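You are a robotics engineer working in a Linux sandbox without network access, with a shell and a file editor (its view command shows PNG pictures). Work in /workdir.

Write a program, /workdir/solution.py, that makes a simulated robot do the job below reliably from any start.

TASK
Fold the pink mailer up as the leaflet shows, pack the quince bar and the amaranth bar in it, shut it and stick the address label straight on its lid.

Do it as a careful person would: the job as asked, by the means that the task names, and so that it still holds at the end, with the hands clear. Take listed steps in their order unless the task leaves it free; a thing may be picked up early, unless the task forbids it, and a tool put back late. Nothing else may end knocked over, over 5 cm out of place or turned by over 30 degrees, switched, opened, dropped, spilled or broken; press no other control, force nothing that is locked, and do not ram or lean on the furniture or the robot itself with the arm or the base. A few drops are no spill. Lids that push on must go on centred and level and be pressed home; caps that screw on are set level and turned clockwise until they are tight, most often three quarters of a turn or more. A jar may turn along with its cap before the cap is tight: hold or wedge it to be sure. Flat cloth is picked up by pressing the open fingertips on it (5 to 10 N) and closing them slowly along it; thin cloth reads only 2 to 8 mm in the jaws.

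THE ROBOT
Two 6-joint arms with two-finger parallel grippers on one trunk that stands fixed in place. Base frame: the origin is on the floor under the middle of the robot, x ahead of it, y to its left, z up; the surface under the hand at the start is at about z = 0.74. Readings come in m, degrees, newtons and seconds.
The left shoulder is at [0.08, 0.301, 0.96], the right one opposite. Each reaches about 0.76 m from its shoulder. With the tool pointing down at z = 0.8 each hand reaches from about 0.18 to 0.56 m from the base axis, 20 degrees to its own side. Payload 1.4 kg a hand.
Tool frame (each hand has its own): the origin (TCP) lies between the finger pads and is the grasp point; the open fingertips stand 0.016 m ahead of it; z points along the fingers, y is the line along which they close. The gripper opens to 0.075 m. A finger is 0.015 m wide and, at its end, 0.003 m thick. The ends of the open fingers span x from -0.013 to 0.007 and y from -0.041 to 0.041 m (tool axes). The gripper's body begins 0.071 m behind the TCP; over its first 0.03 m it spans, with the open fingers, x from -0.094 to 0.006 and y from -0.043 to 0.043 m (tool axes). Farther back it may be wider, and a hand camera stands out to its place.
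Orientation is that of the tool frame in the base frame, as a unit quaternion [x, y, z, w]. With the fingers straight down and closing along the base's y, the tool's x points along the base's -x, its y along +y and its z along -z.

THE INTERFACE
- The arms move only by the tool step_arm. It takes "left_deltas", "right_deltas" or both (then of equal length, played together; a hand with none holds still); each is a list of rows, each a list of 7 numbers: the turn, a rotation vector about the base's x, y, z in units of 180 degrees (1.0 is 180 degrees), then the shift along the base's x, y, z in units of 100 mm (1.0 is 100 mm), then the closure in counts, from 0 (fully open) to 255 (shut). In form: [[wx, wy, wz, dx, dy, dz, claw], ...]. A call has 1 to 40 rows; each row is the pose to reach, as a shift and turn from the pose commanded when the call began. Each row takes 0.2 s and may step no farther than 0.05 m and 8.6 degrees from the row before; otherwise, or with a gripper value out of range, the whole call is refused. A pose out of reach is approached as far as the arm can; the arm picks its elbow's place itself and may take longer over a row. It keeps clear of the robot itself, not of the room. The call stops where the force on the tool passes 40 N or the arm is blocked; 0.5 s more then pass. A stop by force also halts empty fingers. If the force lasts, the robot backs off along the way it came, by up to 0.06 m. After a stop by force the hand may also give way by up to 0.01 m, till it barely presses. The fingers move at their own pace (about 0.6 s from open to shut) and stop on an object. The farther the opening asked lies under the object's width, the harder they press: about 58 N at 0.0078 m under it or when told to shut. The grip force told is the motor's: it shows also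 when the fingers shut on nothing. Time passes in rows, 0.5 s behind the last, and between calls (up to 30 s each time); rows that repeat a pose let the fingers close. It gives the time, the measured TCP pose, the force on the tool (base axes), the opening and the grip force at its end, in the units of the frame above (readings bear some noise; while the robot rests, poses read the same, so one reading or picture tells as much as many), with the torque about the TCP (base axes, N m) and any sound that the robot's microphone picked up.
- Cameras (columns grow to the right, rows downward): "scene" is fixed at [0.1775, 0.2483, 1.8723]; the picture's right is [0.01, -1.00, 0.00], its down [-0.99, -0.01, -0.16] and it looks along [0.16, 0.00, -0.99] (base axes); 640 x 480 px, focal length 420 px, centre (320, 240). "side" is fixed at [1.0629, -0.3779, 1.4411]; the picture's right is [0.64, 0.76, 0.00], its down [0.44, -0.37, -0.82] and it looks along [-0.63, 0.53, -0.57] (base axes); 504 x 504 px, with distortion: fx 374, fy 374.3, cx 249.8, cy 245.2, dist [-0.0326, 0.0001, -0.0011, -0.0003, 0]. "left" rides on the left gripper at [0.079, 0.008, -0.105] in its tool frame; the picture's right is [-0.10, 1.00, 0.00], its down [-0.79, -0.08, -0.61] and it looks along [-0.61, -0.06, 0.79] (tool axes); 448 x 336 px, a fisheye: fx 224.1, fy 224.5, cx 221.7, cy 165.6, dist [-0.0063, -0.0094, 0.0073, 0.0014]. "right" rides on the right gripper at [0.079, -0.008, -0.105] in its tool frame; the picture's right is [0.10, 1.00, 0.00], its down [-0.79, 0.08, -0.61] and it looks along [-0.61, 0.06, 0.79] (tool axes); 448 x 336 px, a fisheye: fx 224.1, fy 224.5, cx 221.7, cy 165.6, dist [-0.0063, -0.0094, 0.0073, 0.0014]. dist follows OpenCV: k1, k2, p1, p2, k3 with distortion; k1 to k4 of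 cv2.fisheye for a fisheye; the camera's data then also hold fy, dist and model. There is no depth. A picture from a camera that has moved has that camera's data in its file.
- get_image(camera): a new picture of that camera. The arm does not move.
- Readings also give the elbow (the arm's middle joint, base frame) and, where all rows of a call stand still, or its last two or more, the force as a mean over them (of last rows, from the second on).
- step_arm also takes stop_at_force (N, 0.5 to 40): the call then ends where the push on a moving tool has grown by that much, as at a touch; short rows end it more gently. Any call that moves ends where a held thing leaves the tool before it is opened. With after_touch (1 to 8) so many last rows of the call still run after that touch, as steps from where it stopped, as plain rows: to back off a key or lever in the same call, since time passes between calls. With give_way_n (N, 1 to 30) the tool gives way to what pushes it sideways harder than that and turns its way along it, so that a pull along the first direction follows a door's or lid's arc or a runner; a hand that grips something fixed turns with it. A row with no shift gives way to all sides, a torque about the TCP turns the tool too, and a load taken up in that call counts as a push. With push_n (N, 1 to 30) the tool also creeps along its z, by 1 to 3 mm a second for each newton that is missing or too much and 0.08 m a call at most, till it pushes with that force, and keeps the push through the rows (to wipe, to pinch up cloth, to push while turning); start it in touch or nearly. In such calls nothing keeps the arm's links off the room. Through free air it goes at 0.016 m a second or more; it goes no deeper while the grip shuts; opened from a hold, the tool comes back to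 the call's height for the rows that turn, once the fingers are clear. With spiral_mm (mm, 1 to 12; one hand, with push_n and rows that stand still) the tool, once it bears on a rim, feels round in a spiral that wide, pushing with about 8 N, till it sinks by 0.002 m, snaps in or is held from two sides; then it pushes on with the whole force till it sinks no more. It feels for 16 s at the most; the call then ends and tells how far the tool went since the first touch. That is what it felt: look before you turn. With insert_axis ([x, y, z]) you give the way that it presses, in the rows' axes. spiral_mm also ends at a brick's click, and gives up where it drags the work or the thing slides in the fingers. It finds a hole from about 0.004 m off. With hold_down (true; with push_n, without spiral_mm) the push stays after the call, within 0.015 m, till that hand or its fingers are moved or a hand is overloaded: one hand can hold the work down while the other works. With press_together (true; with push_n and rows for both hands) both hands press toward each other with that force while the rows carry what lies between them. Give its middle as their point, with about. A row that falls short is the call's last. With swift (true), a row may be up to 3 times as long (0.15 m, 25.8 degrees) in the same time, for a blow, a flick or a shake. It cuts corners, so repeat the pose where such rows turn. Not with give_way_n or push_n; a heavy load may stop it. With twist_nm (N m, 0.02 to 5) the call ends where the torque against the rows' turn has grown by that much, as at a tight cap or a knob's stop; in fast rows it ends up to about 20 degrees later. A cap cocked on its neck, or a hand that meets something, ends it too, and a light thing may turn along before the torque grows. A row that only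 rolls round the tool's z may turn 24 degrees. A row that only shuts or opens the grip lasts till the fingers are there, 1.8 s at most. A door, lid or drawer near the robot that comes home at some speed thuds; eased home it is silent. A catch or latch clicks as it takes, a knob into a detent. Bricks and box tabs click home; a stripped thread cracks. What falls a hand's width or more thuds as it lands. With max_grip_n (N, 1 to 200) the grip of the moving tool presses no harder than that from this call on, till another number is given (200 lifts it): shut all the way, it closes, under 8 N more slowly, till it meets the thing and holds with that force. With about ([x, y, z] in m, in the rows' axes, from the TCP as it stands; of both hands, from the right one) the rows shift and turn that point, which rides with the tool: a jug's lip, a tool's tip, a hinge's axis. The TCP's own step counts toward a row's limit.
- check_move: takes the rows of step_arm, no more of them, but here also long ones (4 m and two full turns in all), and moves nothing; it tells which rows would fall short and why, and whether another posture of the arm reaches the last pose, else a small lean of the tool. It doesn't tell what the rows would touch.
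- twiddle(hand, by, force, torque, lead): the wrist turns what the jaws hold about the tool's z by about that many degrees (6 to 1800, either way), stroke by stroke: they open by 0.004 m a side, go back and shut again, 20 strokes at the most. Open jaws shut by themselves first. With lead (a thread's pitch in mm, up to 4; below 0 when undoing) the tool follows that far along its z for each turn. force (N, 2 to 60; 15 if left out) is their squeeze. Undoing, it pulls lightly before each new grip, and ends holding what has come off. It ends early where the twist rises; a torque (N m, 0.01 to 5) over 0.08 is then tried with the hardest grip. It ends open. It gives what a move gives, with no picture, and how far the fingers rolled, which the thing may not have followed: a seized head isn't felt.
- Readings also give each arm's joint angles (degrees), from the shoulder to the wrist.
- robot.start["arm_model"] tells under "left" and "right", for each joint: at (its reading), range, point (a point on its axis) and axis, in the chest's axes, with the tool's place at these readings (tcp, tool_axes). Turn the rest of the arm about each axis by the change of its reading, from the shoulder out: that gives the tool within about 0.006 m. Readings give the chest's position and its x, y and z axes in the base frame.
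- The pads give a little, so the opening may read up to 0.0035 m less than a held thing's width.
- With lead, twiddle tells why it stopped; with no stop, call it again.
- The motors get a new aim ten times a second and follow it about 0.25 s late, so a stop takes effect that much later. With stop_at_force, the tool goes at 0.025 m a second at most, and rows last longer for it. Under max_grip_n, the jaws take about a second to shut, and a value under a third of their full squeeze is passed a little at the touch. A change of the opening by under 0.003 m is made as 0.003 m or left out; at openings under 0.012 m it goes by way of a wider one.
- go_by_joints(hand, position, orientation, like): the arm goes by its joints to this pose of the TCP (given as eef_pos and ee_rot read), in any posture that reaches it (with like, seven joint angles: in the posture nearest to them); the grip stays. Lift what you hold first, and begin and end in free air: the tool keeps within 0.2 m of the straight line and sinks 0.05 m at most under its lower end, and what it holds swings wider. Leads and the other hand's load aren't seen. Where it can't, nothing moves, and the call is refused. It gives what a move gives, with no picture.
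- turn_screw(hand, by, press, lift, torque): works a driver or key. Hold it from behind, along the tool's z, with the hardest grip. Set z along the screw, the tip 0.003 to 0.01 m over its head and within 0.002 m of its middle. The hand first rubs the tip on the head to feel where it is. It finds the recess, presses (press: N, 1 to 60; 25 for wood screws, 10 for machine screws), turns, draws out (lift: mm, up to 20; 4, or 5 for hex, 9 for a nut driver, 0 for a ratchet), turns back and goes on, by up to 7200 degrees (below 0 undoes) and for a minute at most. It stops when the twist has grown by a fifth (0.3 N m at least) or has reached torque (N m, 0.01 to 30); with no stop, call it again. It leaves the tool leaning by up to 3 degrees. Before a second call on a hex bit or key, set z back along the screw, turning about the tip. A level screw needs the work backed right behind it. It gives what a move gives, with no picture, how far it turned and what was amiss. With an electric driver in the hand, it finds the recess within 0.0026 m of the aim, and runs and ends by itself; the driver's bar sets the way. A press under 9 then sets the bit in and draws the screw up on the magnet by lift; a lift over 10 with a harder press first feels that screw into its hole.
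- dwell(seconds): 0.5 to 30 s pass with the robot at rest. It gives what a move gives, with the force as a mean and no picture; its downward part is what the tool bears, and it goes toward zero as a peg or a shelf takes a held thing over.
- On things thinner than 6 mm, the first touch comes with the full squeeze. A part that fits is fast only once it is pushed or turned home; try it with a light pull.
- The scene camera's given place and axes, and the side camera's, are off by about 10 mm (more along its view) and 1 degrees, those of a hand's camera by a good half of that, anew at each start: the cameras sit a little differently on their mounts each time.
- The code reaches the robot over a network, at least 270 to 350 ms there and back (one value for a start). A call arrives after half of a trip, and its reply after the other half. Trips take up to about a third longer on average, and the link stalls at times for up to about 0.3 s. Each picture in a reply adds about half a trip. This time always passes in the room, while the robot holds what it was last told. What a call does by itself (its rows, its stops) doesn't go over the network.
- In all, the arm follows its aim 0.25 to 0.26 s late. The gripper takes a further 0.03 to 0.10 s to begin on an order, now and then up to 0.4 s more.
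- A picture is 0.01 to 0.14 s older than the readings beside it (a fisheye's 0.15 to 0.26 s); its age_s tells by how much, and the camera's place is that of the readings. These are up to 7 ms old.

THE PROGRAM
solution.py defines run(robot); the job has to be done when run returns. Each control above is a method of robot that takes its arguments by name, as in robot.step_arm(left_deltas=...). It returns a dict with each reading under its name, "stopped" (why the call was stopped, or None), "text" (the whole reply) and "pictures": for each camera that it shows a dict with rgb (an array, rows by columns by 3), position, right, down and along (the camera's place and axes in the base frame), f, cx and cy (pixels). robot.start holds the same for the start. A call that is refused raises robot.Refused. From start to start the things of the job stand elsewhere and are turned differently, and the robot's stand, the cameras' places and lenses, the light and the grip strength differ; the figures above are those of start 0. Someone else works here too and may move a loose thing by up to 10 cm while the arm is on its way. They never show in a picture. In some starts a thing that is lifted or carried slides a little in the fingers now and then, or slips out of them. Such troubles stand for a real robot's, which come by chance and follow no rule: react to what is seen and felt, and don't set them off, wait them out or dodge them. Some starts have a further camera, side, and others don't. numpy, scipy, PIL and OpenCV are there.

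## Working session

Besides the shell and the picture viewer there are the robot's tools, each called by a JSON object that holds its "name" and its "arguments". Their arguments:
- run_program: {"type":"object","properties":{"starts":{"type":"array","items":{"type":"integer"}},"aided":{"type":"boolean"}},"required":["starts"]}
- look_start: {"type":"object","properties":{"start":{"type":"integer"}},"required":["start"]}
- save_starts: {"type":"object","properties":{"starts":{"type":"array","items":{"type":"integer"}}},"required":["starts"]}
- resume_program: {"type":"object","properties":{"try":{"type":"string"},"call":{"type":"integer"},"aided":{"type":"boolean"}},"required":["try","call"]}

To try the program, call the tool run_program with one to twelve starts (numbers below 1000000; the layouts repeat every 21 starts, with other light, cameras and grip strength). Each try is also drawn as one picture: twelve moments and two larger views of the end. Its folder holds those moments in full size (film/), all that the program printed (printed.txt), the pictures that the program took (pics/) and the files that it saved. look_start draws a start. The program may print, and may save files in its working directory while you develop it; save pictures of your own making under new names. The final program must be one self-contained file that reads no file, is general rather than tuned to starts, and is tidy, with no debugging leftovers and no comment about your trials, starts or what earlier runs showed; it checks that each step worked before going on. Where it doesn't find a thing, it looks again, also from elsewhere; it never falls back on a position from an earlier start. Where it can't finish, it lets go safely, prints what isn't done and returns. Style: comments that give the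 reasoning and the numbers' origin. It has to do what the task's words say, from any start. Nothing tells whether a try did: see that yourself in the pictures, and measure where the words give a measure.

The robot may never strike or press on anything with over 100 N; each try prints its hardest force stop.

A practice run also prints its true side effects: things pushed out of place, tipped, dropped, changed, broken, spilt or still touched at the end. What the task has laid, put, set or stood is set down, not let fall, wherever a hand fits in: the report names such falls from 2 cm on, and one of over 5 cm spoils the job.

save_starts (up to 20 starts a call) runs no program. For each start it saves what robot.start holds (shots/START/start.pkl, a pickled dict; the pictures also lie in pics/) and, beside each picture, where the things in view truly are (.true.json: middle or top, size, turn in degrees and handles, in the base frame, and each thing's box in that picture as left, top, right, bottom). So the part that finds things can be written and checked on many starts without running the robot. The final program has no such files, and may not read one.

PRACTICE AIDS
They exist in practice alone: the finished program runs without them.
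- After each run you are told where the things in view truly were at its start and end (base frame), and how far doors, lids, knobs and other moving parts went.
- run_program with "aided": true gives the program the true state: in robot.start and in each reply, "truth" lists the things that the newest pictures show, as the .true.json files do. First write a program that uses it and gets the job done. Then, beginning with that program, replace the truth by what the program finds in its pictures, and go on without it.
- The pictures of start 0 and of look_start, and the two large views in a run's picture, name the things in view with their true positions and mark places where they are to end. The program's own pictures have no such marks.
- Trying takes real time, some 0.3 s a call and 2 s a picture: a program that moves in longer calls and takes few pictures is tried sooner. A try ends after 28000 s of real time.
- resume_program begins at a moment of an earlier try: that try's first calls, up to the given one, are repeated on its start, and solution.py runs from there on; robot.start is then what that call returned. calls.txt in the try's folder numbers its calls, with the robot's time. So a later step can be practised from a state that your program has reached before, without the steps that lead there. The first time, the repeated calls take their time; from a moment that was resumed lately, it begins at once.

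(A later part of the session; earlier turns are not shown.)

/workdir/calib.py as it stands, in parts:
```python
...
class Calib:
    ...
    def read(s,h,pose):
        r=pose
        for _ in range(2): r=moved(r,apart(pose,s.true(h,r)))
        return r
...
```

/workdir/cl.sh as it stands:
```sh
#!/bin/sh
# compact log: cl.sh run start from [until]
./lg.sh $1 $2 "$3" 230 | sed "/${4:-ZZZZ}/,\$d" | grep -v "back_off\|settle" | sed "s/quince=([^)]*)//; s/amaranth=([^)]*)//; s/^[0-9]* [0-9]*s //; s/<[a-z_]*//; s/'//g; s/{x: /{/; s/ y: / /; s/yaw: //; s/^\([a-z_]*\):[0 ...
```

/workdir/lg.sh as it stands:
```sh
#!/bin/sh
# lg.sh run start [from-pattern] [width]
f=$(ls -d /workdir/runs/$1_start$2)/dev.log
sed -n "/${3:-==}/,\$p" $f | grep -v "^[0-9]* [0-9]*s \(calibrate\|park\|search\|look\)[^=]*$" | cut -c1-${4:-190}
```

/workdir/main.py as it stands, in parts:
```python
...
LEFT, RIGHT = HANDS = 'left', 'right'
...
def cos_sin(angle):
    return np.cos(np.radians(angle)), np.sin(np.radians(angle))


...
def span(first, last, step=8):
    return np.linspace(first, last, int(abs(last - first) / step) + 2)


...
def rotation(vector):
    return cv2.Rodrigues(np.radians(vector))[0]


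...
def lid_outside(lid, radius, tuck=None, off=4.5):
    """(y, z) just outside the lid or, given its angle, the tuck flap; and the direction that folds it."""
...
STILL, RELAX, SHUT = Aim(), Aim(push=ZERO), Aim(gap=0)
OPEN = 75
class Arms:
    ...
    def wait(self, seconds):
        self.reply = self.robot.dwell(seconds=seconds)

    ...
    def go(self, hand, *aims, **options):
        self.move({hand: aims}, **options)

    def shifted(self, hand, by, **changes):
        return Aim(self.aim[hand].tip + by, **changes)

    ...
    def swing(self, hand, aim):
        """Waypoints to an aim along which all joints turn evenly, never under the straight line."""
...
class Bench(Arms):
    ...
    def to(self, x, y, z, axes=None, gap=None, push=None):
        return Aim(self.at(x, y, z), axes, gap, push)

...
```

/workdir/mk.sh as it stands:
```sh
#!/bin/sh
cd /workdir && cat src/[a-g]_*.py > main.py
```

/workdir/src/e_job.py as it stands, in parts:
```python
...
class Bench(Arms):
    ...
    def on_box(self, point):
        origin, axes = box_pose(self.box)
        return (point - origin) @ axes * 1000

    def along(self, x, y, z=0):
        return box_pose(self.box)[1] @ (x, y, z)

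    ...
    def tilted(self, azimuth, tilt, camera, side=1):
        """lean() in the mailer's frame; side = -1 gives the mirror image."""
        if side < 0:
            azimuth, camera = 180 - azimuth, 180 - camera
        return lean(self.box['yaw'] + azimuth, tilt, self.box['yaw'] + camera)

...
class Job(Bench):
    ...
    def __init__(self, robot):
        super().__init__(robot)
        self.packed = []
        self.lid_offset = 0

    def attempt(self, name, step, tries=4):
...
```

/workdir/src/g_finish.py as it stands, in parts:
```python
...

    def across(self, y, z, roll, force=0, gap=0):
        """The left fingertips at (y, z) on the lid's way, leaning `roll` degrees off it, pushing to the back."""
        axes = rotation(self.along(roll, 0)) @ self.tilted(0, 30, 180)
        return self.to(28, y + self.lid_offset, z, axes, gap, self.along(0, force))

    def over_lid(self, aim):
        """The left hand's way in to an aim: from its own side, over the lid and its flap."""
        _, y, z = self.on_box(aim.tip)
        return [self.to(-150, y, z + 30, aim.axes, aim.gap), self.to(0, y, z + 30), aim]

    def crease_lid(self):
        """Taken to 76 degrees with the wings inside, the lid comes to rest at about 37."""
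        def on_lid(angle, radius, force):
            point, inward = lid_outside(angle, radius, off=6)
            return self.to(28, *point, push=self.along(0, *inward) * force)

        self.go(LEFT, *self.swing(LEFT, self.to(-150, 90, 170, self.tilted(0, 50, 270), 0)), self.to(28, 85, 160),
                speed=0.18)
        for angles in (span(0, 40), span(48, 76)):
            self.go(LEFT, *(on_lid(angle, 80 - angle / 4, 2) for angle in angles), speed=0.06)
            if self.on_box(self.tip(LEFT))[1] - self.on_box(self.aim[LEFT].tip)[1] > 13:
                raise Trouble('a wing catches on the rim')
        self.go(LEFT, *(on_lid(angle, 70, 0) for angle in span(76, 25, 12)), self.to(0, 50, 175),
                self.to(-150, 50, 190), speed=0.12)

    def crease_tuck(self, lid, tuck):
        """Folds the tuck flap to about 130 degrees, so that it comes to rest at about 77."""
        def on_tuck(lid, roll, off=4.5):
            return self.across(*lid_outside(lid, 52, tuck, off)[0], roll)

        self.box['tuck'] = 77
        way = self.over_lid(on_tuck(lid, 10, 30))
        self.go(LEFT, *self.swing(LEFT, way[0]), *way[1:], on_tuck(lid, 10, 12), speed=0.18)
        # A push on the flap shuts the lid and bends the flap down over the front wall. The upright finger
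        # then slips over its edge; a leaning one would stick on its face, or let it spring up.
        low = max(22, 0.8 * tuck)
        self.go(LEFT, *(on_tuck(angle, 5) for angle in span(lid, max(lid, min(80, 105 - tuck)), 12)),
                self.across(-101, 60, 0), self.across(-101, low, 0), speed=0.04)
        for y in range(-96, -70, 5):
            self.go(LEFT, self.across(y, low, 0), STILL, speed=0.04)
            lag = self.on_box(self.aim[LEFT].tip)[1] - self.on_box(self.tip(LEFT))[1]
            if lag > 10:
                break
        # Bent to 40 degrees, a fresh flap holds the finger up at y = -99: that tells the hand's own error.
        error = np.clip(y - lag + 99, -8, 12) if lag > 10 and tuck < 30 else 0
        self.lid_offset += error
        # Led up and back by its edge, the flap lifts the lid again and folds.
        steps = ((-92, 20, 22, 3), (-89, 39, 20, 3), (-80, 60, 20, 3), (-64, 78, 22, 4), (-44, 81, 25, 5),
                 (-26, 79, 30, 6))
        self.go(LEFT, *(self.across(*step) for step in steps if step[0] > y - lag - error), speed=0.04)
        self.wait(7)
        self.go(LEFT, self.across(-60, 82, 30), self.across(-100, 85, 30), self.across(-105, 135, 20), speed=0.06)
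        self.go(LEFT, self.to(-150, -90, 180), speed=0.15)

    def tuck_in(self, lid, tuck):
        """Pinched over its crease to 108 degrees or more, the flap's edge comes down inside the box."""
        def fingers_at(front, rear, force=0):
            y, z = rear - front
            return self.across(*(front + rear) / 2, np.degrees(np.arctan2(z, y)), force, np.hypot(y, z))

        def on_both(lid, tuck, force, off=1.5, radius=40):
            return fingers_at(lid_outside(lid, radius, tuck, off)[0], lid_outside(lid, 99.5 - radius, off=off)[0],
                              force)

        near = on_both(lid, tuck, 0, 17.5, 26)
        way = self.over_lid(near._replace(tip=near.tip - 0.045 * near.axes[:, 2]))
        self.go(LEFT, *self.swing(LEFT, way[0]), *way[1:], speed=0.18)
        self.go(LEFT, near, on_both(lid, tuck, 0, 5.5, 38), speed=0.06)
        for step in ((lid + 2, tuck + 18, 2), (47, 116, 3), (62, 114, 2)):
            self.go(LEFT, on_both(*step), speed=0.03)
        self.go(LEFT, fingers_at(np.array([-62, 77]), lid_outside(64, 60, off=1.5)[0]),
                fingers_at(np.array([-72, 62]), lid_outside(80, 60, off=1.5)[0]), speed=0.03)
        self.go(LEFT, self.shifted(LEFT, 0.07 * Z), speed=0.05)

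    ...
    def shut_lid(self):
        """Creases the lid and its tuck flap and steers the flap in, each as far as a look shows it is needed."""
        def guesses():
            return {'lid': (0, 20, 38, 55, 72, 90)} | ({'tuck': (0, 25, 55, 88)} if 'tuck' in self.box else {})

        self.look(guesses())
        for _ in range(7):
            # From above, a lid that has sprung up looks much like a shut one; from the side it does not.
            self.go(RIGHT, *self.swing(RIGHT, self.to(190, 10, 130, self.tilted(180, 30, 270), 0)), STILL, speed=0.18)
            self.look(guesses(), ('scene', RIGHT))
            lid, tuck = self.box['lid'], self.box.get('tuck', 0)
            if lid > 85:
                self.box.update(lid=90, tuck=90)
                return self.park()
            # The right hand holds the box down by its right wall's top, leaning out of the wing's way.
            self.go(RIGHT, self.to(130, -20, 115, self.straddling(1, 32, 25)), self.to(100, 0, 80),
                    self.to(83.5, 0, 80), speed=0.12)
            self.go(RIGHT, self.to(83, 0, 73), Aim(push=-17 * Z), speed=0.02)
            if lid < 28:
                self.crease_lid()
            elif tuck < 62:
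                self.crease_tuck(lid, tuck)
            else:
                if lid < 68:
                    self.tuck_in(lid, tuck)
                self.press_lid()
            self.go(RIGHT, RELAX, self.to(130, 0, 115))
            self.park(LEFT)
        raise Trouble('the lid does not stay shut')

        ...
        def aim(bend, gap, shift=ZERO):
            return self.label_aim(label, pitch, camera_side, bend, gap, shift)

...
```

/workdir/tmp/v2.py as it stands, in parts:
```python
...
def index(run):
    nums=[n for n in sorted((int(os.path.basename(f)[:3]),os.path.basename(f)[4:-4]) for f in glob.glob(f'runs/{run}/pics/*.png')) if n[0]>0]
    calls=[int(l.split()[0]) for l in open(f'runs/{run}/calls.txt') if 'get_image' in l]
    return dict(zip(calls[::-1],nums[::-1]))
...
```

```bash
cd /workdir && cp src/g_finish.py tmp/g_finish_087.py && python - <<'E'
import re
s=open('src/g_finish.py').read()
a=s.index("    def crease_tuck(self, lid, tuck):"); b=s.index("    def tuck_in(self, lid, tuck):")
new='''    def crease_tuck(self, lid, tuck):
        """Folds the tuck flap to about 135 degrees, so that it comes to rest at about 80."""
        def on_tuck(lid, tuck, roll, gap, force=0, off=1.5):
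            front = lid_outside(lid, 46, tuck, off)[0]
            return self.across(*front + gap / 2 * np.array(cos_sin(roll)), roll, force, gap)

        self.box['tuck'] = 77
        way = self.over_lid(on_tuck(lid, tuck, 5, 0, 0, 30))
        self.go(LEFT, *self.swing(LEFT, way[0]), *way[1:], on_tuck(lid, tuck, 5, 0, 0, 12), speed=0.18)
        low = max(lid, min(84, 110 - tuck))
        self.go(LEFT, *(on_tuck(angle, tuck, 5, 0, 0, 4.5) for angle in span(lid, low, 12)), speed=0.06)
        self.go(LEFT, on_tuck(low, tuck + 8, 35, 0), *(on_tuck(low, tuck + 10, 35, gap) for gap in span(0, OPEN, 10)), speed=0.06)
        steps = ((90, 25, 0), (90, 42, 1), (84, 50, 3), (76, 62, 4), (66, 80, 4), (56, 100, 4), (48, 120, 4), (42, 138, 5))
        for angle, fold, force in steps:
            if fold > tuck + 10:
                self.go(LEFT, on_tuck(angle, fold, 35, OPEN, force), speed=0.04)
        self.wait(7)
        self.go(LEFT, on_tuck(44, 100, 35, OPEN), on_tuck(44, 70, 35, OPEN, 0, 10), speed=0.06)
        self.go(LEFT, self.shifted(LEFT, 0.06 * Z), speed=0.1)
        self.go(LEFT, self.to(-150, -50, 215), speed=0.15)

'''
s=s[:a]+new+s[b:]
open('src/g_finish.py','w').write(s)
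E
./mk.sh; echo '{"try":"081_start1","call":341,"step":"shut","tries":1,"until":"shut"}' > cfg.json; cat dry2.py | head -50
```

```text
"""offline run of main.py with an ideal robot and ideal vision: joint margins, hand gaps, panel gaps, feeder/bar gaps"""
import sys,json,inspect; sys.path.insert(0,'/workdir')
import numpy as np, main as M, shape as S, kin
from main import *
def truth(k):
    T=json.load(open(f'/workdir/shots/{k}/pics/000_scene.true.json')); T=T if isinstance(T,list) else T.get('things',T); return {t['name']:t for t in T}
LAB=[(np.array(t['centre']),t['yaw']+90) for t in (truth(k)['address label'] for k in range(21))]
def boxgap(P,c,a,xr,yr,top):
    q=(P-[c[0],c[1],0])@rotation(Z*a); d=np.c_[np.maximum(np.maximum(xr[0]-q[:,0],q[:,0]-xr[1]),0),np.maximum(abs(q[:,1])-yr,0),np.maximum(q[:,2]-top,0)]
    return np.linalg.norm(d,axis=1).min()*1000
OLD={**{f'{h} {n}':o+h[0].upper() for h in HANDS for n,o in (('outer','outer'),('top','top'),('inner','inner'),('front ear','fear'),('back ear','bear'),('wing','wing'))}}
class Fake:
    class Refused(Exception): pass
    def __init__(s):
        s.pose={h:(shoulder(h)+[.25,0,0],lean(0,0,180)) for h in HANDS}; s.claw={h:0 for h in HANDS}; s.start=s.reply(); s.t=0; s.thick=2.5; s.bars=True; s.feed=range(21); s.quiet=False
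    def reply(s):
        d=dict(stopped=None,text='',heard='click')
        for h in HANDS: d.update({h+'_eef_pos':s.pose[h][0],h+'_ee_rot':Rotation.from_matrix(s.pose[h][1]).as_quat(),h+'_width':max(getattr(s,'thick',0)/1000,.075*(1-s.claw[h]/255))})
        return d
    def dwell(s,seconds): s.t+=seconds; return s.reply()
    def step_arm(s,**kw):
        st=[f for f in inspect.stack(0) if f.filename.endswith('main.py') and f.function not in ('move','go')]; fn=[f.function for f in st]
        s.thick=st[0].frame.f_locals['thickness'] if fn[0]=='pinch' else 45 if fn[0]=='take_bar' else 8.5 if fn[0]=='seat_side' else 0
        p0=dict(s.pose); rows={h:kw[h+'_deltas'] for h in HANDS if h+'_deltas' in kw}; n=len(list(rows.values())[0]); s.t+=n*.2+.9; W={}
        def note(key,v,lim,k):
            if v<lim and v<W.get(key,(1e9,))[0]: W[key]=(round(v),k)
        for k in range(n):
            for h,r in rows.items():
                r=np.array(r[k]); new=(p0[h][0]+r[3:6]/10,rotation(r[:3]*180)@p0[h][1]); d=np.linalg.norm(apart(new,s.pose[h]).reshape(2,3),axis=1); assert d[0]<50 and d[1]<8.6,(d,fn); s.pose[h]=new; s.claw[h]=r[6]
                note(h[0]+' margin',kin.margin(h,*new),4,k); note(h[0]+' elbow',joints(h,new[0]+new[1]@TIP,new[1])[2],48,k)
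            if (k%2==0 or k==n-1) and all(kin.ik(h,*s.pose[h]) is not None for h in HANDS):
                C={h:np.concatenate([S.hand_points(*s.pose[h],.075*(1-s.claw[h]/255))[::3],S.arm_points(h,*s.pose[h])[::3]]) for h in HANDS}
                note('hands',S.gap(*C.values()),27,k)
                for h in rows:
                    c=C[h]; lo=c[c[:,2]<.925]
                    if len(lo): note(h[0]+' slab',lo[:,0].min()*1000,172,k)
                    far=c[np.linalg.norm(c-s.pose[h][0],axis=1)>.065]; note(h[0]+' table',(far[:,2].min()-TABLE)*1000,8,k)
                    if s.job.box and fn[0] in ('park','carry','pack','calibrate','search') or s.job.box and s.job.box.get('back',0)>60 and fn[0] not in ('raise_back',):
                        G=S.panel_gaps(c if fn[0] in ('park','calibrate') else far,{OLD.get(a,a):b for a,b in s.job.box.items()}); m=min(G,key=G.get); note(h[0]+' '+m,G[m],4,k)
                    lo=c[c[:,2]<.84]
                    if len(lo) and 'peel_label' not in fn:
                        g=[min(boxgap(lo,*LAB[i],(-.04,.04),.028,.816),boxgap(lo,*LAB[i],(-.016,.104),.06,.816)) for i in s.feed]; note(h[0]+f' feeder',min(g),12,(k,s.feed[int(np.argmin(g))]))
                        if s.bars and not {'take_bar','set_aside','pack'}&set(fn): note(h[0]+' bars',min(boxgap(lo,p,10,(-.043,.043),.023,.76) for p in ((.53,.44),(.41,.44),(.35,.44))),12,k)
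        if W and not s.quiet: print(' ',f'{fn[0]}:{st[0].lineno}',*(fn[1:2] if fn[0]=='park' else []),W,n)
        s.W=getattr(s,'W',[])+[(fn[0],W)]*bool(W)
        return s.reply()
class Pic:
    def find_bar(s,name,near,*a): return Found(near[0],near[1],getattr(near,'yaw',0),1)
    def find_label(s,near,reach,turn): return Found(*near[:3],1 if reach>.05 else 0)
class Dry(Job):
```

```bash
cd /workdir && sed -n '50,$p' dry2.py | cut -c1-260; python dry2.py 2>&1 | tail -12 | cut -c1-200
```

```text
class Dry(Job):
    def __init__(s,r):
        super().__init__(r); r.job=s; s.calibration.errors={h:np.zeros(19) for h in HANDS}; [s.take_up(h,75) for h in HANDS]; s.table=np.float32([[[250,-600]],[[250,560]],[[900,560]],[[900,-600]]]); s.next={}; s.lids=[(0,0),(37,0),(54,22),(43,77),(30,70),(77,9
    def look(s,guesses=None,*k):
        f=inspect.stack(0)[1]; seq={'start_folds':dict(front=22,back=17),'raise_back':dict(back=80),'raise_front':dict(front=80)}
        if f.function in seq and s.next.get(f.function): s.box.update(seq[f.function])
        elif f.function=='start_folds': s.box.update(front=0,back=0)
        elif f.function=='shut_lid' and k: s.box.update(zip(('lid','tuck'),s.lids.pop(0)))
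        s.next[f.function]=1
    def picture(s,c): return Pic()
    def find_bar(s,name): return Found(*BAR_PLACES[4*(name[0]=="q")],0,1)
    def search(s,*a): return s.label
if __name__=='__main__':
    r=Fake(); j=Dry(r); j.park(); j.box=dict(zip(PLACE,np.add(FOR_WALLS,[float(a) for a in sys.argv[1:4]] or 0)))
    for st in (j.start_folds,j.raise_back,j.raise_front,j.fold_ears,*(partial(j.fold_side,h) for h in HANDS),*(partial(j.pack,n) for n in BARS),*(partial(j.fold_wing,h) for h in (RIGHT,LEFT)),j.shut_lid): st()
    for k in (2,1):
        j.label=Found(*LAB[k][0][:2],LAB[k][1],1); r.feed=[k]; j.stick_label()
    print('time',r.t)
  tuck_in:1603 {'l lid': (2, 4)} 5
  press_lid:1609 {'l tuck': (0, 10), 'l lid': (1, 11)} 12
  press_lid:1610 {'l lid': (-1, 5), 'l tuck': (-1, 2)} 6
  press_lid:1611 {'l tuck': (-1, 0)} 11
  tuck_in:1599 {'l margin': (1, 15)} 31
  tuck_in:1602 {'l tuck': (4, 3)} 4
  tuck_in:1603 {'l tuck': (-1, 4)} 5
  tuck_in:1605 {'l tuck': (0, 0)} 7
  press_lid:1609 {'l tuck': (-1, 10)} 12
  press_lid:1610 {'l tuck': (-1, 5), 'l lid': (-1, 2)} 6
  press_lid:1611 {'l tuck': (-1, 0)} 11
time 1015.0999999999988
```

{"name": "resume_program", "arguments": {"try": "081_start1", "call": 341, "aided": true}}

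```text
start 1: the program ran to its end; ended at 1378 s after 145 calls; force stops 0; side effects: none; picture: runs/088_start1/film.png
truly, at the start (base frame, m): pink mailer middle [0.464, -0.027, 0.741], turned -83.0 degrees; quince bar middle [0.437, 0.374, 0.75], turned -72.0 degrees; pink mailer inside top [0.468, -0.027, 0.743], turned -83.0 degrees; amaranth bar middle [0.633, 0.421, 0.749], turned -158.0 degrees; address label middle [0.471, -0.412, 0.815], turned -58.0 degrees; pink mailer front wall middle [0.379, -0.038, 0.741], turned to 0.0 degrees (shut 90.0, open 0.0); pink mailer left front ear middle [0.367, 0.069, 0.741], turned to -0.0 degrees (shut 90.0, open 0.0); pink mailer right front ear middle [0.393, -0.145, 0.741], turned to -0.0 degrees (shut 90.0, open 0.0); pink mailer left inner wall middle [0.44, 0.167, 0.741], turned to -0.0 degrees (shut 90.0, open 0.0); pink mailer left wall top middle [0.444, 0.131, 0.741], turned to -0.0 degrees (shut 90.0, open 0.0); pink mailer left outer wall middle [0.449, 0.094, 0.741], turned to -0.0 degrees (shut 90.0, open 0.0); pink mailer right outer wall middle [0.479, -0.149, 0.741], turned to -0.0 degrees (shut 90.0, open 0.0); pink mailer right wall top middle [0.483, -0.186, 0.741], turned to -0.0 degrees (shut 90.0, open 0.0); pink mailer left back ear middle [0.534, 0.09, 0.741], turned to 0.0 degrees (shut 90.0, open 0.0); pink mailer right inner wall middle [0.488, -0.222, 0.741], turned to -0.0 degrees (shut 90.0, open 0.0); pink mailer back wall middle [0.549, -0.017, 0.741], turned to -0.0 degrees (shut 90.0, open 0.0)
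truly, at the end (base frame, m): address label middle [0.471, -0.412, 0.815], turned -58.0 degrees; label feeder middle [0.508, -0.389, 0.777], turned -58.0 degrees; pink mailer left wall top middle [0.383, 0.16, 0.81], turned to 85.2 degrees (shut 90.0, open 0.0)
truly, parts that move: pink mailer front wall turns from 90 (shut) to 0 (open) degrees: 0 at the start, 0 to 91.2 on the way, 90.6 at the end; pink mailer left front ear turns from 90 (shut) to 0 (open) degrees: -0 at the start, -0 to -0 on the way, -0 at the end; pink mailer right front ear turns from 90 (shut) to 0 (open) degrees: -0 at the start, -0 to 89.4 on the way, 89.4 at the end; pink mailer left inner wall turns from 90 (shut) to 0 (open) degrees: -0 at the start, -0 to 94.2 on the way, 94.2 at the end; pink mailer left wall top turns from 90 (shut) to 0 (open) degrees: -0 at the start, -0 to 91.1 on the way, 85.2 at the end; pink mailer left outer wall turns from 90 (shut) to 0 (open) degrees: -0 at the start, -0 to 89.6 on the way, 89.6 at the end; pink mailer right outer wall turns from 90 (shut) to 0 (open) degrees: -0 at the start, -0 to 90.4 on the way, 89.6 at the end; pink mailer right wall top turns from 90 (shut) to 0 (open) degrees: -0 at the start, -0 to 94.9 on the way, 94.1 at the end
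Trouble while trying to shut the lid: the lid does not stay shut
Not done: shut the lid; stick the label on
```

```bash
cd /workdir && ./cl.sh 088 1 "==" | head -5 | cut -c1-1500
```

```text
== shut the lid (call 341)|
look scene box=(401,76,-79) label=(471,-412,815,-58) LT=91 LW=93|
 look {393, 76, -78, lid: 1} true (401, 76, -79) {lid: None}|
shut_lid R[190,8,129]w0f3 RW=87 RT=93 RO=90 RI=86 RFE=89 lid=-1 tuck=-1 back=90 front=90 LI=88|look right |
 look {392, 75, -79, lid: 0} true (401, 76, -79) {lid: -1}|
```

```bash
cd /workdir && ./cl.sh 088 1 "==" | sed -n '6,14p' | cut -c1-1300
```

```text
shut_lid R[83,-2,81]w0f5 | R[84,-8,67]w0f19|crease_lid L[29,80,158]w0f7 | L[30,14,129]w0f4 lid=36| L[29,-9,91]w0f4 lid=73| L[-149,50,189]w0f4 lid=37|shut_lid R[132,0,116]w0f3 LO=90| R[193,10,130]w0f6| look {389, 75, -78, lid: 39} true (401, 76, -79) {lid: 37}|
shut_lid R[84,-3,81]w0f2 | R[84,-8,68]w0f18|crease_tuck L[30,-31,188]w0f5 | L[31,-89,91]w0f4 lid=82 tuck=2| L[30,-63,100]w75f2 lid=87| L[31,-57,77]w75f7 tuck=33| L[32,-48,67]w75f13 tuck=52| L[31,-49,71]w75f4 tuck=46| L[30,-42,83]w75f4 tuck=38| L[31,-31,98]w75f3 tuck=30| L[31,-14,110]w75f3 lid=84 tuck=25| L[30,3,119]w75f4 lid=77| L[31,28,131]w75f2 lid=62|| L[29,-34,153]w75f2 lid=59| L[31,-34,213]w75f4 lid=53| L[-148,-54,213]w75f2|shut_lid R[131,-2,115]w0f1 | R[190,9,130]w0f5| look {388, 75, -78, lid: 56, tuck: 22} true (400, 76, -79) {lid: 53, tuck: 23}|
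shut_lid R[83,-3,80]w0f4 | R[84,-9,67]w0f20|crease_tuck L[28,-75,148]w0f3 | L[30,-93,73]w0f2 lid=82| L[29,-60,82]w75f2 lid=86 tuck=30| L[30,-50,66]w75f10 tuck=50| L[30,-50,71]w75f4 tuck=45| L[30,-43,85]w75f3 tuck=36| L[30,-29,100]w75f5 tuck=31| L[31,-14,111]w75f2 tuck=26| L[30,2,118]w75f4 lid=78| L[30,26,131]w75f4 lid=62|| L[29,-33,152]w75f2 lid=59 LI=91| L[30,-33,213]w75f3 lid=54| L[-150,-52,218]w75f3|shut_lid R[132,-2,116]w0f3 | R[192,9,132]w0f7| look {387, 75, -78, lid: 56, tuck: 23} true (400, 76, -79) {lid: 54, tuck: 24}|
shut_lid R[85,-1,80]w0f4 | R[85,-8,68]w0f20|crease_tuck L[31,-74,149]w0f2 | L[31,-91,73]w0f3 lid=82| L[30,-61,79]w75f3 LT=88 lid=86 tuck=31| L[31,-50,64]w74f11 tuck=52| L[31,-49,72]w75f3 tuck=46| L[31,-42,85]w75f4 tuck=37| L[31,-31,99]w75f3 tuck=32| L[31,-15,110]w75f3 tuck=27| L[31,5,120]w74f3 lid=76| L[31,28,131]w74f3 lid=62|| L[29,-35,155]w75f5 lid=57| L[31,-33,212]w75f2 lid=54| L[-150,-50,215]w75f3|shut_lid R[131,-1,115]w0f5 | R[191,9,130]w0f6| look {387, 75, -78, lid: 56, tuck: 24} true (400, 76, -79) {lid: 54, tuck: 26}|
shut_lid R[86,-2,81]w0f4 | R[85,-8,67]w0f18|crease_tuck L[29,-75,146]w0f4 | L[31,-91,71]w0f3 lid=83| L[30,-60,80]w75f3 lid=86 tuck=32| L[30,-51,64]w75f12 tuck=51| L[30,-50,71]w75f4 tuck=46| L[31,-42,86]w75f3 tuck=37| L[31,-31,99]w75f3 tuck=33| L[31,-14,112]w75f2 lid=83 tuck=28| L[31,-5,116]w75f6 back=87| L[31,26,132]w75f3 lid=63 back=90|| L[30,-32,153]w75f4 lid=58| L[29,-33,211]w75f3 lid=54| L[-148,-50,214]w75f3|shut_lid R[129,-1,114]w0f2 | R[192,9,130]w0f4| look {387, 75, -78, lid: 56, tuck: 25} true (400, 76, -79) {lid: 54, tuck: 26}|
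shut_lid R[83,-2,80]w0f5 | R[84,-8,68]w0f19|crease_tuck L[29,-76,146]w0f2 | L[31,-92,72]w0f2 lid=82| L[30,-61,78]w75f3 lid=86 tuck=33| L[30,-50,65]w75f8 tuck=50| L[30,-49,70]w75f4 tuck=47| L[30,-42,83]w75f3 tuck=39| L[30,-31,98]w75f1 tuck=33| L[31,-15,110]w75f5 tuck=28| L[29,3,118]w75f1 lid=78| L[30,28,131]w75f3 lid=61|| L[30,-31,153]w75f2 box=(399,76,-79) lid=58 LI=94| L[29,-32,213]w75f3 lid=54| L[-149,-50,216]w75f2|shut_lid R[129,-1,115]w0f2 | R[191,11,129]w0f4| look {386, 75, -78, lid: 56, tuck: 25} true (399, 76, -79) {lid: 54, tuck: 26}|
shut_lid R[85,0,81]w0f5 | R[84,-8,67]w0f19|crease_tuck L[30,-73,144]w0f4 | L[30,-92,70]w0f3 lid=83| L[30,-60,78]w75f4 lid=86 tuck=33| L[30,-51,65]w74f7 tuck=49| L[30,-51,71]w75f5 tuck=44| L[30,-41,86]w75f5 tuck=38| L[29,-30,100]w75f2 tuck=33| L[31,-15,111]w75f2 tuck=28| L[31,3,119]w75f3 LT=85 lid=77| L[30,28,131]w75f3 lid=62|| L[30,-35,152]w75f3 lid=58| L[30,-32,212]w75f2 lid=54| L[-147,-51,216]w75f3|shut_lid R[130,1,115]w0f2 | TROUBLE the lid does not stay shut [] 1641| BACK OFF|
```

```bash
cd /workdir && python - <<'E'
s=open('src/g_finish.py').read()
a=s.index("    def across(self"); b=s.index("    def tuck_in(self, lid, tuck):")
new='''    def across(self, y, z, roll, force=0, gap=0):
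        """The left fingertips at (y, z) on the lid's way, leaning `roll` degrees off it, pushing to the back."""
        axes = rotation(self.along(roll, 0)) @ self.tilted(0, 30, 180)
        return self.to(28, y, z, axes, gap, self.along(0, force))

    def over_lid(self, aim):
        """The left hand's way in to an aim: from its own side, over the lid and its flap."""
        _, y, z = self.on_box(aim.tip)
        return [self.to(-150, y, z + 30, aim.axes, aim.gap), self.to(0, y, z + 30), aim]

    def crease_lid(self, lid, tuck):
        """A push on the tuck flap shuts the lid, and then bends the flap down over the front wall."""
        def on_tuck(lid, tuck, roll, off=4.5):
            return self.across(*lid_outside(lid, 44, tuck, off)[0], roll)

        self.box['tuck'] = 28
        way = self.over_lid(on_tuck(lid, tuck, 0, 30))
        self.go(LEFT, *self.swing(LEFT, way[0]), *way[1:], speed=0.18)
        self.go(LEFT, *(on_tuck(angle, tuck, 0) for angle in span(lid, 70)), on_tuck(84, tuck + 5, 15),
                on_tuck(90, 25, 30), speed=0.07)
        # The flap meets the wall at about 50 degrees.
        self.go(LEFT, on_tuck(90, 44, 35)._replace(push=self.along(0, 3, -3)), STILL, speed=0.04)
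        self.wait(5)
        self.go(LEFT, on_tuck(90, 25, 30), on_tuck(70, 25, 15), on_tuck(45, 25, 0, 15), self.to(-150, -80, 205), speed=0.1)

    def crease_tuck(self, lid, tuck):
        """Pushes the flap's edge toward the lid's hinge: folded to 138 degrees, it comes to rest at 80."""
        def on_edge(lid, tuck, force=0, short=0):
            # The front finger's pad takes the edge, 15 mm up; the roll keeps the rear finger over the lid.
            roll = np.interp(tuck, (25, 55, 90), (12, 25, 30))
            c, s = cos_sin(roll)
            y, z = lid_outside(lid, 61, tuck, 0)[0] + (15 * s + (OPEN / 2 - short) * c, -15 * c + (OPEN / 2 - short) * s)
            return self.across(y, z, roll, force, OPEN)

        near = on_edge(lid, tuck, short=16)
        way = self.over_lid(near._replace(tip=near.tip + 0.02 * Z))
        self.go(LEFT, *self.swing(LEFT, way[0]), *way[1:], speed=0.18)
        self.go(LEFT, near, on_edge(lid, tuck), speed=0.05)
        for fold in span(tuck + 15, 138, 15):
            self.go(LEFT, on_edge(np.interp(fold, (tuck, tuck + 35, 138), (lid, 47, 41)), fold, 4), speed=0.03)
        self.wait(7)
        self.go(LEFT, on_edge(44, 105), on_edge(45, 75), on_edge(45, 75, short=16), speed=0.06)
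        self.go(LEFT, self.shifted(LEFT, 0.08 * Z), self.to(-150, -50, 215), speed=0.15)

'''
s=s[:a]+new+s[b:]
s=s.replace('''            if lid < 28:
                self.crease_lid()
''','''            if lid < 28 or tuck < 16:
                self.crease_lid(lid, tuck)
''')
open('src/g_finish.py','w').write(s)
s=open('src/e_job.py').read()
s=s.replace("        self.lid_offset = 0\n","")
open('src/e_job.py','w').write(s)
E
sed -i 's/s.lids=\[(0,0),(37,0),(54,22)/s.lids=[(0,0),(54,26)/' dry2.py
./mk.sh; python dry2.py 2>&1 | grep "crease" | cut -c1-200
```

```text
  crease_tuck:1579 {'l tuck': (2, 2)} 3
  crease_tuck:1579 {'l tuck': (3, 0)} 3
  crease_tuck:1579 {'l tuck': (-1, 2)} 3
  crease_tuck:1579 {'l tuck': (-1, 2)} 3
  crease_tuck:1579 {'l tuck': (-1, 0)} 3
  crease_tuck:1581 {'l tuck': (-1, 0)} 8
```

{"name": "resume_program", "arguments": {"try": "081_start1", "call": 341, "aided": true}}

```text
start 1: the program ran to its end; ended at 1364 s after 134 calls; force stops 0; side effects: none; picture: runs/089_start1/film.png
truly, at the start (base frame, m): pink mailer middle [0.464, -0.027, 0.741], turned -83.0 degrees; quince bar middle [0.437, 0.374, 0.75], turned -72.0 degrees; pink mailer inside top [0.468, -0.027, 0.743], turned -83.0 degrees; amaranth bar middle [0.633, 0.421, 0.749], turned -158.0 degrees; address label middle [0.471, -0.412, 0.815], turned -58.0 degrees; pink mailer front wall middle [0.379, -0.038, 0.741], turned to 0.0 degrees (shut 90.0, open 0.0); pink mailer left front ear middle [0.367, 0.069, 0.741], turned to -0.0 degrees (shut 90.0, open 0.0); pink mailer right front ear middle [0.393, -0.145, 0.741], turned to -0.0 degrees (shut 90.0, open 0.0); pink mailer left inner wall middle [0.44, 0.167, 0.741], turned to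 -0.0 degrees (shut 90.0, open 0.0); pink mailer left wall top middle [0.444, 0.131, 0.741], turned to -0.0 degrees (shut 90.0, open 0.0); pink mailer left outer wall middle [0.449, 0.094, 0.741], turned to -0.0 degrees (shut 90.0, open 0.0); pink mailer right outer wall middle [0.479, -0.149, 0.741], turned to -0.0 degrees (shut 90.0, open 0.0); pink mailer right wall top middle [0.483, -0.186, 0.741], turned to -0.0 degrees (shut 90.0, open 0.0); pink mailer left back ear middle [0.534, 0.09, 0.741], turned to 0.0 degrees (shut 90.0, open 0.0); pink mailer right inner wall middle [0.488, -0.222, 0.741], turned to -0.0 degrees (shut 90.0, open 0.0); pink mailer back wall middle [0.549, -0.017, 0.741], turned to -0.0 degrees (shut 90.0, open 0.0)
truly, at the end (base frame, m): address label middle [0.471, -0.412, 0.815], turned -58.0 degrees; label feeder middle [0.508, -0.389, 0.777], turned -58.0 degrees; pink mailer left wall top middle [0.387, 0.161, 0.81], turned to 90.2 degrees (shut 90.0, open 0.0); pink mailer left lid wing middle [0.388, 0.152, 0.829], turned to 92.5 degrees (shut 90.0, open 0.0)
truly, parts that move: pink mailer front wall turns from 90 (shut) to 0 (open) degrees: 0 at the start, 0 to 91.2 on the way, 90.2 at the end; pink mailer left front ear turns from 90 (shut) to 0 (open) degrees: -0 at the start, -0 to 89.5 on the way, 89.5 at the end; pink mailer right front ear turns from 90 (shut) to 0 (open) degrees: -0 at the start, -0 to 89.4 on the way, 89.4 at the end; pink mailer left inner wall turns from 90 (shut) to 0 (open) degrees: -0 at the start, -0 to 89.2 on the way, 89.2 at the end; pink mailer left wall top turns from 90 (shut) to 0 (open) degrees: -0 at the start, -0 to 91.1 on the way, 90.2 at the end; pink mailer left outer wall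 turns from 90 (shut) to 0 (open) degrees: -0 at the start, -0 to 89.6 on the way, 89.6 at the end; pink mailer right outer wall turns from 90 (shut) to 0 (open) degrees: -0 at the start, -0 to 90.4 on the way, 89.6 at the end; pink mailer right wall top turns from 90 (shut) to 0 (open) degrees: -0 at the start, -0 to 94.6 on the way, 94.1 at the end
Trouble while trying to shut the lid: the lid does not stay shut
Not done: shut the lid; stick the label on
```

```bash
cd /workdir && ./cl.sh 089 1 "==" | sed -n '5,10p' | cut -c1-1300
```

```text
 look {392, 75, -79, lid: 0} true (401, 76, -79) {lid: -1}|
shut_lid R[84,-1,81]w0f4 | R[84,-8,67]w0f20|crease_lid L[28,81,215]w0f3 | L[33,-86,62]w0f8 lid=87 tuck=28 LFE=90| L[32,-77,51]w0f14 tuck=50|| L[-148,-80,203]w0f3 lid=52 tuck=28|shut_lid R[131,1,116]w0f3 | R[193,10,130]w0f7|look right LO=90|
 look {389, 76, -78, lid: 55, tuck: 27} true (401, 76, -79) {lid: 52, tuck: 28}|
shut_lid R[84,-2,81]w0f3 | R[84,-9,67]w0f19|crease_tuck L[29,-65,144]w75f5 | L[29,-49,130]w75f4| L[29,-40,129]w75f3 tuck=34| L[29,-37,125]w75f2 tuck=42| L[29,-26,122]w75f6 tuck=27| L[31,-16,115]w75f5| L[29,-6,106]w75f4| L[30,2,98]w75f8 lid=48 tuck=45 back=87| L[29,15,95]w75f7 lid=40 tuck=65| L[29,32,95]w75f13 lid=32 tuck=82|| L[28,-45,107]w75f4 lid=53 tuck=47 back=90| L[-149,-49,215]w75f3 lid=44 tuck=44|shut_lid R[132,-1,114]w0f3 | R[189,9,131]w0f8| look {390, 75, -78, lid: 46, tuck: 43} true (402, 76, -79) {lid: 44, tuck: 44}|
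shut_lid R[84,-1,80]w0f3 | R[84,-8,67]w0f20|crease_tuck L[28,-55,154]w75f4 | L[30,-41,138]w75f2| L[30,-29,132]w75f2| L[29,-24,120]w75f2| L[29,-17,111]w75f2| L[29,-4,105]w75f4| L[29,6,100]w75f5 lid=41 tuck=56| L[29,18,95]w75f8 lid=36 tuck=72| L[29,34,97]w75f8 lid=30 tuck=84 back=86|| L[28,-45,107]w75f3 lid=53 tuck=49 back=90| L[-148,-50,216]w75f3 lid=44 tuck=46|shut_lid R[131,1,116]w0f2 | R[191,8,130]w0f3| look {390, 75, -79, lid: 46, tuck: 45} true (402, 76, -79) {lid: 44, tuck: 46}|
shut_lid R[85,-2,81]w0f3 | R[84,-9,67]w0f22|crease_tuck L[27,-57,152]w75f4 | L[29,-40,138]w75f3| L[30,-29,132]w75f1| L[30,-23,121]w75f2| L[29,-16,111]w75f2| L[30,-4,105]w75f3| L[30,6,99]w75f4 lid=40 tuck=57| L[30,19,97]w75f7 lid=34 tuck=73| L[29,35,98]w75f6 lid=28 tuck=86 back=86|| L[29,-43,107]w75f2 lid=53 tuck=50 back=90| L[-149,-49,216]w75f2 lid=45 tuck=47|shut_lid R[129,-2,116]w0f3 | R[191,9,132]w0f4| look {390, 77, -79, lid: 46, tuck: 48} true (402, 77, -79) {lid: 45, tuck: 47}|
```

```bash
cd /workdir && python - <<'E'
s=open('src/g_finish.py').read()
a=s.index("    def crease_tuck(self"); b=s.index("    def tuck_in(self, lid, tuck):")
new='''    def crease_tuck(self, lid, tuck):
        """Pushes the flap's edge toward the lid's hinge: folded to 135 degrees, it comes to rest at 80."""
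        def on_edge(lid, tuck, force=0, beyond=0):
            # The edge lies 15 mm up the finger's tapering back, which the roll keeps square to the push.
            roll = np.interp(tuck, (30, 135), (8, 28))
            c, s = cos_sin(roll)
            y, z = lid_outside(lid, 61, tuck, 0)[0]
            return self.across(y + 15 * s - 10 * c + beyond, z - 15 * c - 10 * s, roll, force)

        way = self.over_lid(on_edge(lid, tuck, 0, -20))
        self.go(LEFT, *self.swing(LEFT, way[0]), *way[1:], speed=0.18)
        # A level start meets the edge at the right height, even if the hand is 10 mm short of it.
        self.go(LEFT, on_edge(lid, tuck, 3, 12), speed=0.03)
        for fold in span(tuck + 35, 135, 20):
            self.go(LEFT, on_edge(35, fold, 4), speed=0.03)
        self.wait(7)
        self.go(LEFT, on_edge(38, 105), on_edge(40, 75, 0, -15), speed=0.06)
        self.go(LEFT, self.shifted(LEFT, 0.06 * Z), self.to(-150, -80, 205), speed=0.15)

'''
s=s[:a]+new+s[b:]
open('src/g_finish.py','w').write(s)
E
./mk.sh; python dry2.py 2>&1 | grep "crease" | cut -c1-200
```

```text
  crease_tuck:1579 {'l tuck': (-1, 3)} 4
  crease_tuck:1579 {'l tuck': (-1, 2)} 4
  crease_tuck:1581 {'l tuck': (0, 0)} 7
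```

{"name": "resume_program", "arguments": {"try": "081_start1", "call": 341, "aided": true}}

```text
start 1: the program ran to its end; ended at 1246 s after 86 calls; force stops 0; side effects: none; picture: runs/090_start1/film.png
truly, at the start (base frame, m): pink mailer middle [0.464, -0.027, 0.741], turned -83.0 degrees; quince bar middle [0.437, 0.374, 0.75], turned -72.0 degrees; pink mailer inside top [0.468, -0.027, 0.743], turned -83.0 degrees; amaranth bar middle [0.633, 0.421, 0.749], turned -158.0 degrees; address label middle [0.471, -0.412, 0.815], turned -58.0 degrees; pink mailer front wall middle [0.379, -0.038, 0.741], turned to 0.0 degrees (shut 90.0, open 0.0); pink mailer left front ear middle [0.367, 0.069, 0.741], turned to -0.0 degrees (shut 90.0, open 0.0); pink mailer right front ear middle [0.393, -0.145, 0.741], turned to -0.0 degrees (shut 90.0, open 0.0); pink mailer left inner wall middle [0.44, 0.167, 0.741], turned to -0.0 degrees (shut 90.0, open 0.0); pink mailer left wall top middle [0.444, 0.131, 0.741], turned to -0.0 degrees (shut 90.0, open 0.0); pink mailer left outer wall middle [0.449, 0.094, 0.741], turned to -0.0 degrees (shut 90.0, open 0.0); pink mailer right outer wall middle [0.479, -0.149, 0.741], turned to -0.0 degrees (shut 90.0, open 0.0); pink mailer right wall top middle [0.483, -0.186, 0.741], turned to -0.0 degrees (shut 90.0, open 0.0); pink mailer left back ear middle [0.534, 0.09, 0.741], turned to 0.0 degrees (shut 90.0, open 0.0); pink mailer right inner wall middle [0.488, -0.222, 0.741], turned to -0.0 degrees (shut 90.0, open 0.0); pink mailer back wall middle [0.549, -0.017, 0.741], turned to -0.0 degrees (shut 90.0, open 0.0)
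truly, at the end (base frame, m): address label middle [0.471, -0.412, 0.815], turned -58.0 degrees; label feeder middle [0.508, -0.389, 0.777], turned -58.0 degrees; pink mailer left wall top middle [0.385, 0.16, 0.81], turned to 89.7 degrees (shut 90.0, open 0.0)
truly, parts that move: pink mailer front wall turns from 90 (shut) to 0 (open) degrees: 0 at the start, 0 to 91.2 on the way, 89.3 at the end; pink mailer left front ear turns from 90 (shut) to 0 (open) degrees: -0 at the start, -0 to 89.5 on the way, 89.5 at the end; pink mailer right front ear turns from 90 (shut) to 0 (open) degrees: -0 at the start, -0 to 89.4 on the way, 89.4 at the end; pink mailer left inner wall turns from 90 (shut) to 0 (open) degrees: -0 at the start, -0 to 89.7 on the way, 89.7 at the end; pink mailer left wall top turns from 90 (shut) to 0 (open) degrees: -0 at the start, -0 to 91.1 on the way, 89.7 at the end; pink mailer left outer wall turns from 90 (shut) to 0 (open) degrees: -0 at the start, -0 to 89.6 on the way, 89.6 at the end; pink mailer right outer wall turns from 90 (shut) to 0 (open) degrees: -0 at the start, -0 to 90.4 on the way, 89.6 at the end; pink mailer right wall top turns from 90 (shut) to 0 (open) degrees: -0 at the start, -0 to 95 on the way, 94.3 at the end
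Not done: stick the label on
```

```bash
cd /workdir && ./cl.sh 090 1 "==" | sed -n '8,13p' | cut -c1-1300
```

```text
shut_lid R[84,-3,81]w0f1 | R[84,-9,68]w0f18|crease_tuck L[30,-118,118]w0f4 | L[32,-82,122]w0f4 tuck=35| L[31,-68,131]w0f3 lid=45 tuck=44 back=87| L[32,-63,112]w0f5 tuck=63| L[32,-48,97]w0f4 lid=40 tuck=87| L[33,-32,85]w0f4 tuck=107| L[33,-13,79]w0f3 lid=35 tuck=125|| L[28,-87,103]w0f2 lid=43 tuck=74| L[-149,-80,206]w0f2 back=90|shut_lid R[131,0,115]w0f4 | R[191,10,130]w0f5| look {390, 76, -78, lid: 44, tuck: 75} true (402, 76, -79) {lid: 43, tuck: 74}|
shut_lid R[85,-2,82]w0f4 | R[84,-9,67]w0f21|tuck_in L[7,-13,178]w63f3 | L[29,-20,124]w67f1| L[28,-16,111]w57f4 lid=56 tuck=83| L[27,-17,105]w46f4 lid=61 tuck=98| L[28,-29,85]w45f7 lid=76 tuck=86| L[31,-35,75]w67f3 lid=80 tuck=74| L[29,-40,141]w67f2 lid=52|press_lid L[1,-28,141]w0f2 | L[0,-44,76]w0f14 lid=87 tuck=45| L[-3,-48,71]w0f26 tuck=40| L[-107,-32,170]w0f5 lid=53 tuck=60|shut_lid R[131,1,111]w0f1 | R[190,8,131]w0f6| look {389, 76, -78, lid: 56, tuck: 60} true (402, 76, -79) {lid: 53, tuck: 60}|
shut_lid R[86,-2,80]w0f4 | R[85,-9,67]w0f22|crease_tuck L[27,-112,80]w0f3 | L[29,-72,84]w0f4 lid=47 tuck=74| L[29,-49,98]w0f2 lid=35 tuck=89| L[29,-38,90]w0f3 tuck=102| L[30,-26,82]w0f6 tuck=115| L[30,-12,77]w0f5 tuck=128|| L[28,-87,102]w0f4 lid=43 tuck=77| L[-149,-81,203]w0f1|shut_lid R[130,-2,114]w0f2 | R[190,8,130]w0f5| look {390, 76, -79, lid: 44, tuck: 77} true (402, 77, -79) {lid: 43, tuck: 77}|
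shut_lid R[83,-2,81]w0f4 | R[84,-8,67]w0f19|tuck_in L[8,-15,179]w62f2 | L[29,-20,121]w65f2| L[29,-16,110]w56f2 lid=54 tuck=90| L[28,-11,105]w46f1 lid=58 tuck=113| L[29,-19,88]w45f5 lid=71| L[32,-34,76]w67f3 lid=78 tuck=100| L[28,-40,142]w67f2|press_lid L[1,-29,141]w0f4 | L[1,-31,72]w0f3 lid=91 tuck=89| L[0,-35,68]w0f15| L[-111,-31,169]w0f3|shut_lid R[130,0,113]w0f3 | R[192,10,130]w0f5| look {390, 76, -79, lid: 90, tuck: 88} true (401, 77, -79) {lid: 91, tuck: 88}|
```

```bash
cd /workdir && python - <<'E'
s=open('src/g_finish.py').read()
s=s.replace('''        for step in ((lid + 2, tuck + 18, 2), (47, 116, 3), (62, 114, 2)):
''','''        # The pinch lifts the lid a little, so that the edge passes well over the front wall.
        for step in ((lid - 6, tuck + 12, 3), (34, 120, 3), (48, 120, 2), (60, 116, 2)):
''')
s=s.replace("def on_both(lid, tuck, force, off=1.5, radius=40):","def on_both(lid, tuck, force, off=1.5, radius=42):")
open('src/g_finish.py','w').write(s)
E
./mk.sh; echo '{"try":"081_start1","call":341,"step":"shut","tries":1,"until":"shut","off":[0,-5]}' > cfg.json
```

```text
(no output)
```

{"name": "resume_program", "arguments": {"try": "081_start1", "call": 341, "aided": true}}

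```text
start 1: the program ran to its end; ended at 1205 s after 72 calls; force stops 0; side effects: none; picture: runs/091_start1/film.png
truly, at the start (base frame, m): pink mailer middle [0.464, -0.027, 0.741], turned -83.0 degrees; quince bar middle [0.437, 0.374, 0.75], turned -72.0 degrees; pink mailer inside top [0.468, -0.027, 0.743], turned -83.0 degrees; amaranth bar middle [0.633, 0.421, 0.749], turned -158.0 degrees; address label middle [0.471, -0.412, 0.815], turned -58.0 degrees; pink mailer front wall middle [0.379, -0.038, 0.741], turned to 0.0 degrees (shut 90.0, open 0.0); pink mailer left front ear middle [0.367, 0.069, 0.741], turned to -0.0 degrees (shut 90.0, open 0.0); pink mailer right front ear middle [0.393, -0.145, 0.741], turned to -0.0 degrees (shut 90.0, open 0.0); pink mailer left inner wall middle [0.44, 0.167, 0.741], turned to -0.0 degrees (shut 90.0, open 0.0); pink mailer left wall top middle [0.444, 0.131, 0.741], turned to -0.0 degrees (shut 90.0, open 0.0); pink mailer left outer wall middle [0.449, 0.094, 0.741], turned to -0.0 degrees (shut 90.0, open 0.0); pink mailer right outer wall middle [0.479, -0.149, 0.741], turned to -0.0 degrees (shut 90.0, open 0.0); pink mailer right wall top middle [0.483, -0.186, 0.741], turned to -0.0 degrees (shut 90.0, open 0.0); pink mailer left back ear middle [0.534, 0.09, 0.741], turned to 0.0 degrees (shut 90.0, open 0.0); pink mailer right inner wall middle [0.488, -0.222, 0.741], turned to -0.0 degrees (shut 90.0, open 0.0); pink mailer back wall middle [0.549, -0.017, 0.741], turned to -0.0 degrees (shut 90.0, open 0.0)
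truly, at the end (base frame, m): address label middle [0.471, -0.412, 0.815], turned -58.0 degrees; label feeder middle [0.508, -0.389, 0.777], turned -58.0 degrees; pink mailer left wall top middle [0.385, 0.161, 0.81], turned to 90.1 degrees (shut 90.0, open 0.0)
truly, parts that move: pink mailer front wall turns from 90 (shut) to 0 (open) degrees: 0 at the start, 0 to 91.2 on the way, 89.3 at the end; pink mailer left front ear turns from 90 (shut) to 0 (open) degrees: -0 at the start, -0 to 89.5 on the way, 89.5 at the end; pink mailer right front ear turns from 90 (shut) to 0 (open) degrees: -0 at the start, -0 to 89.4 on the way, 89.4 at the end; pink mailer left inner wall turns from 90 (shut) to 0 (open) degrees: -0 at the start, -0 to 89.3 on the way, 89.3 at the end; pink mailer left wall top turns from 90 (shut) to 0 (open) degrees: -0 at the start, -0 to 91.1 on the way, 90.1 at the end; pink mailer left outer wall turns from 90 (shut) to 0 (open) degrees: -0 at the start, -0 to 89.6 on the way, 89.6 at the end; pink mailer right outer wall turns from 90 (shut) to 0 (open) degrees: -0 at the start, -0 to 90.4 on the way, 89.6 at the end; pink mailer right wall top turns from 90 (shut) to 0 (open) degrees: -0 at the start, -0 to 94.3 on the way, 94 at the end
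Not done: stick the label on
```

```bash
cd /workdir && ./cl.sh 091 1 "==" | sed -n '6,13p' | cut -c1-900;  echo '{"try":"081_start6","call":322,"step":"shut","tries":1,"until":"shut","off":[0,8]}' > cfg.json
```

```text
shut_lid R[83,-1,81]w0f5 | R[84,-8,67]w0f21|crease_lid L[28,82,215]w0f2 | L[33,-86,62]w0f7 lid=87 tuck=25 LFE=90| L[32,-77,51]w0f8 tuck=45|| L[-148,-80,204]w0f3 lid=53 tuck=24|shut_lid R[131,0,116]w0f4 | R[192,10,130]w0f3|look right LO=90|
 look {384, 74, -78, lid: 56, tuck: 23} true (401, 76, -79) {lid: 53, tuck: 24}|
shut_lid R[85,-2,81]w0f3 | R[84,-9,68]w0f18|crease_tuck L[29,-119,120]w0f3 | L[31,-80,124]w0f4 tuck=29| L[31,-68,135]w0f4 lid=48 tuck=33 back=87| L[31,-66,115]w0f5 tuck=52| L[32,-51,98]w0f5 lid=44 tuck=79| L[32,-33,85]w0f7 lid=41 tuck=102| L[33,-13,79]w0f5 lid=37 tuck=122|| L[29,-87,102]w0f2 lid=44 tuck=72| L[-149,-80,206]w0f2|shut_lid R[131,1,115]w0f2 back=90| R[191,10,130]w0f4| look {385, 74, -79, lid: 45, tuck: 72} true (401, 76, -79) {lid: 44, tuck: 72}|
shut_lid R[85,-2,81]w0f3 | R[84,-9,67]w0f21|tuck_in L[7,-14,178]w63f1 | L[29,-22,123]w69f1 lid=48| L[32,-4,122]w63f1 lid=51| L[31,-2,118]w44f5 lid=54 tuck=102| L[31,-14,104]w44f4 lid=65 tuck=94| L[32,-22,89]w48f7 lid=76 tuck=85| L[32,-36,76]w67f3 lid=79 tuck=72| L[29,-40,140]w67f2 lid=53|press_lid L[1,-29,140]w0f4 | L[-1,-45,73]w0f6 lid=83| L[-12,-51,60]w0f2 lid=80 tuck=79| L[-108,-30,170]w0f3 lid=51 tuck=72|shut_lid R[131,-2,114]w0f2 | R[189,9,129]w0f4| look {385, 75, -79, lid: 53, tuck: 72} true (402, 77, -79) {lid: 51, tuck: 72}|
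shut_lid R[83,-2,80]w0f4 | R[83,-10,67]w0f22|tuck_in L[7,-27,168]w62f2 | L[30,-26,112]w68f2| L[32,-13,113]w65f3 lid=54 tuck=75| L[31,0,119]w45f4 lid=49 tuck=105| L[32,-10,104]w45f5 lid=63| L[32,-16,91]w48f3 lid=72 tuck=102| L[32,-36,74]w67f6 lid=81 tuck=97| L[30,-39,141]w67f4|press_lid L[2,-28,140]w0f5 | L[0,-32,73]w0f3 lid=91 tuck=89| L[-2,-34,68]w0f15| L[-110,-29,170]w0f3|shut_lid R[130,-2,116]w0f3 | R[191,9,130]w0f5| look {385, 75, -79, lid: 90, tuck: 88} true (402, 77, -79) {lid: 91, tuck: 88}|
```

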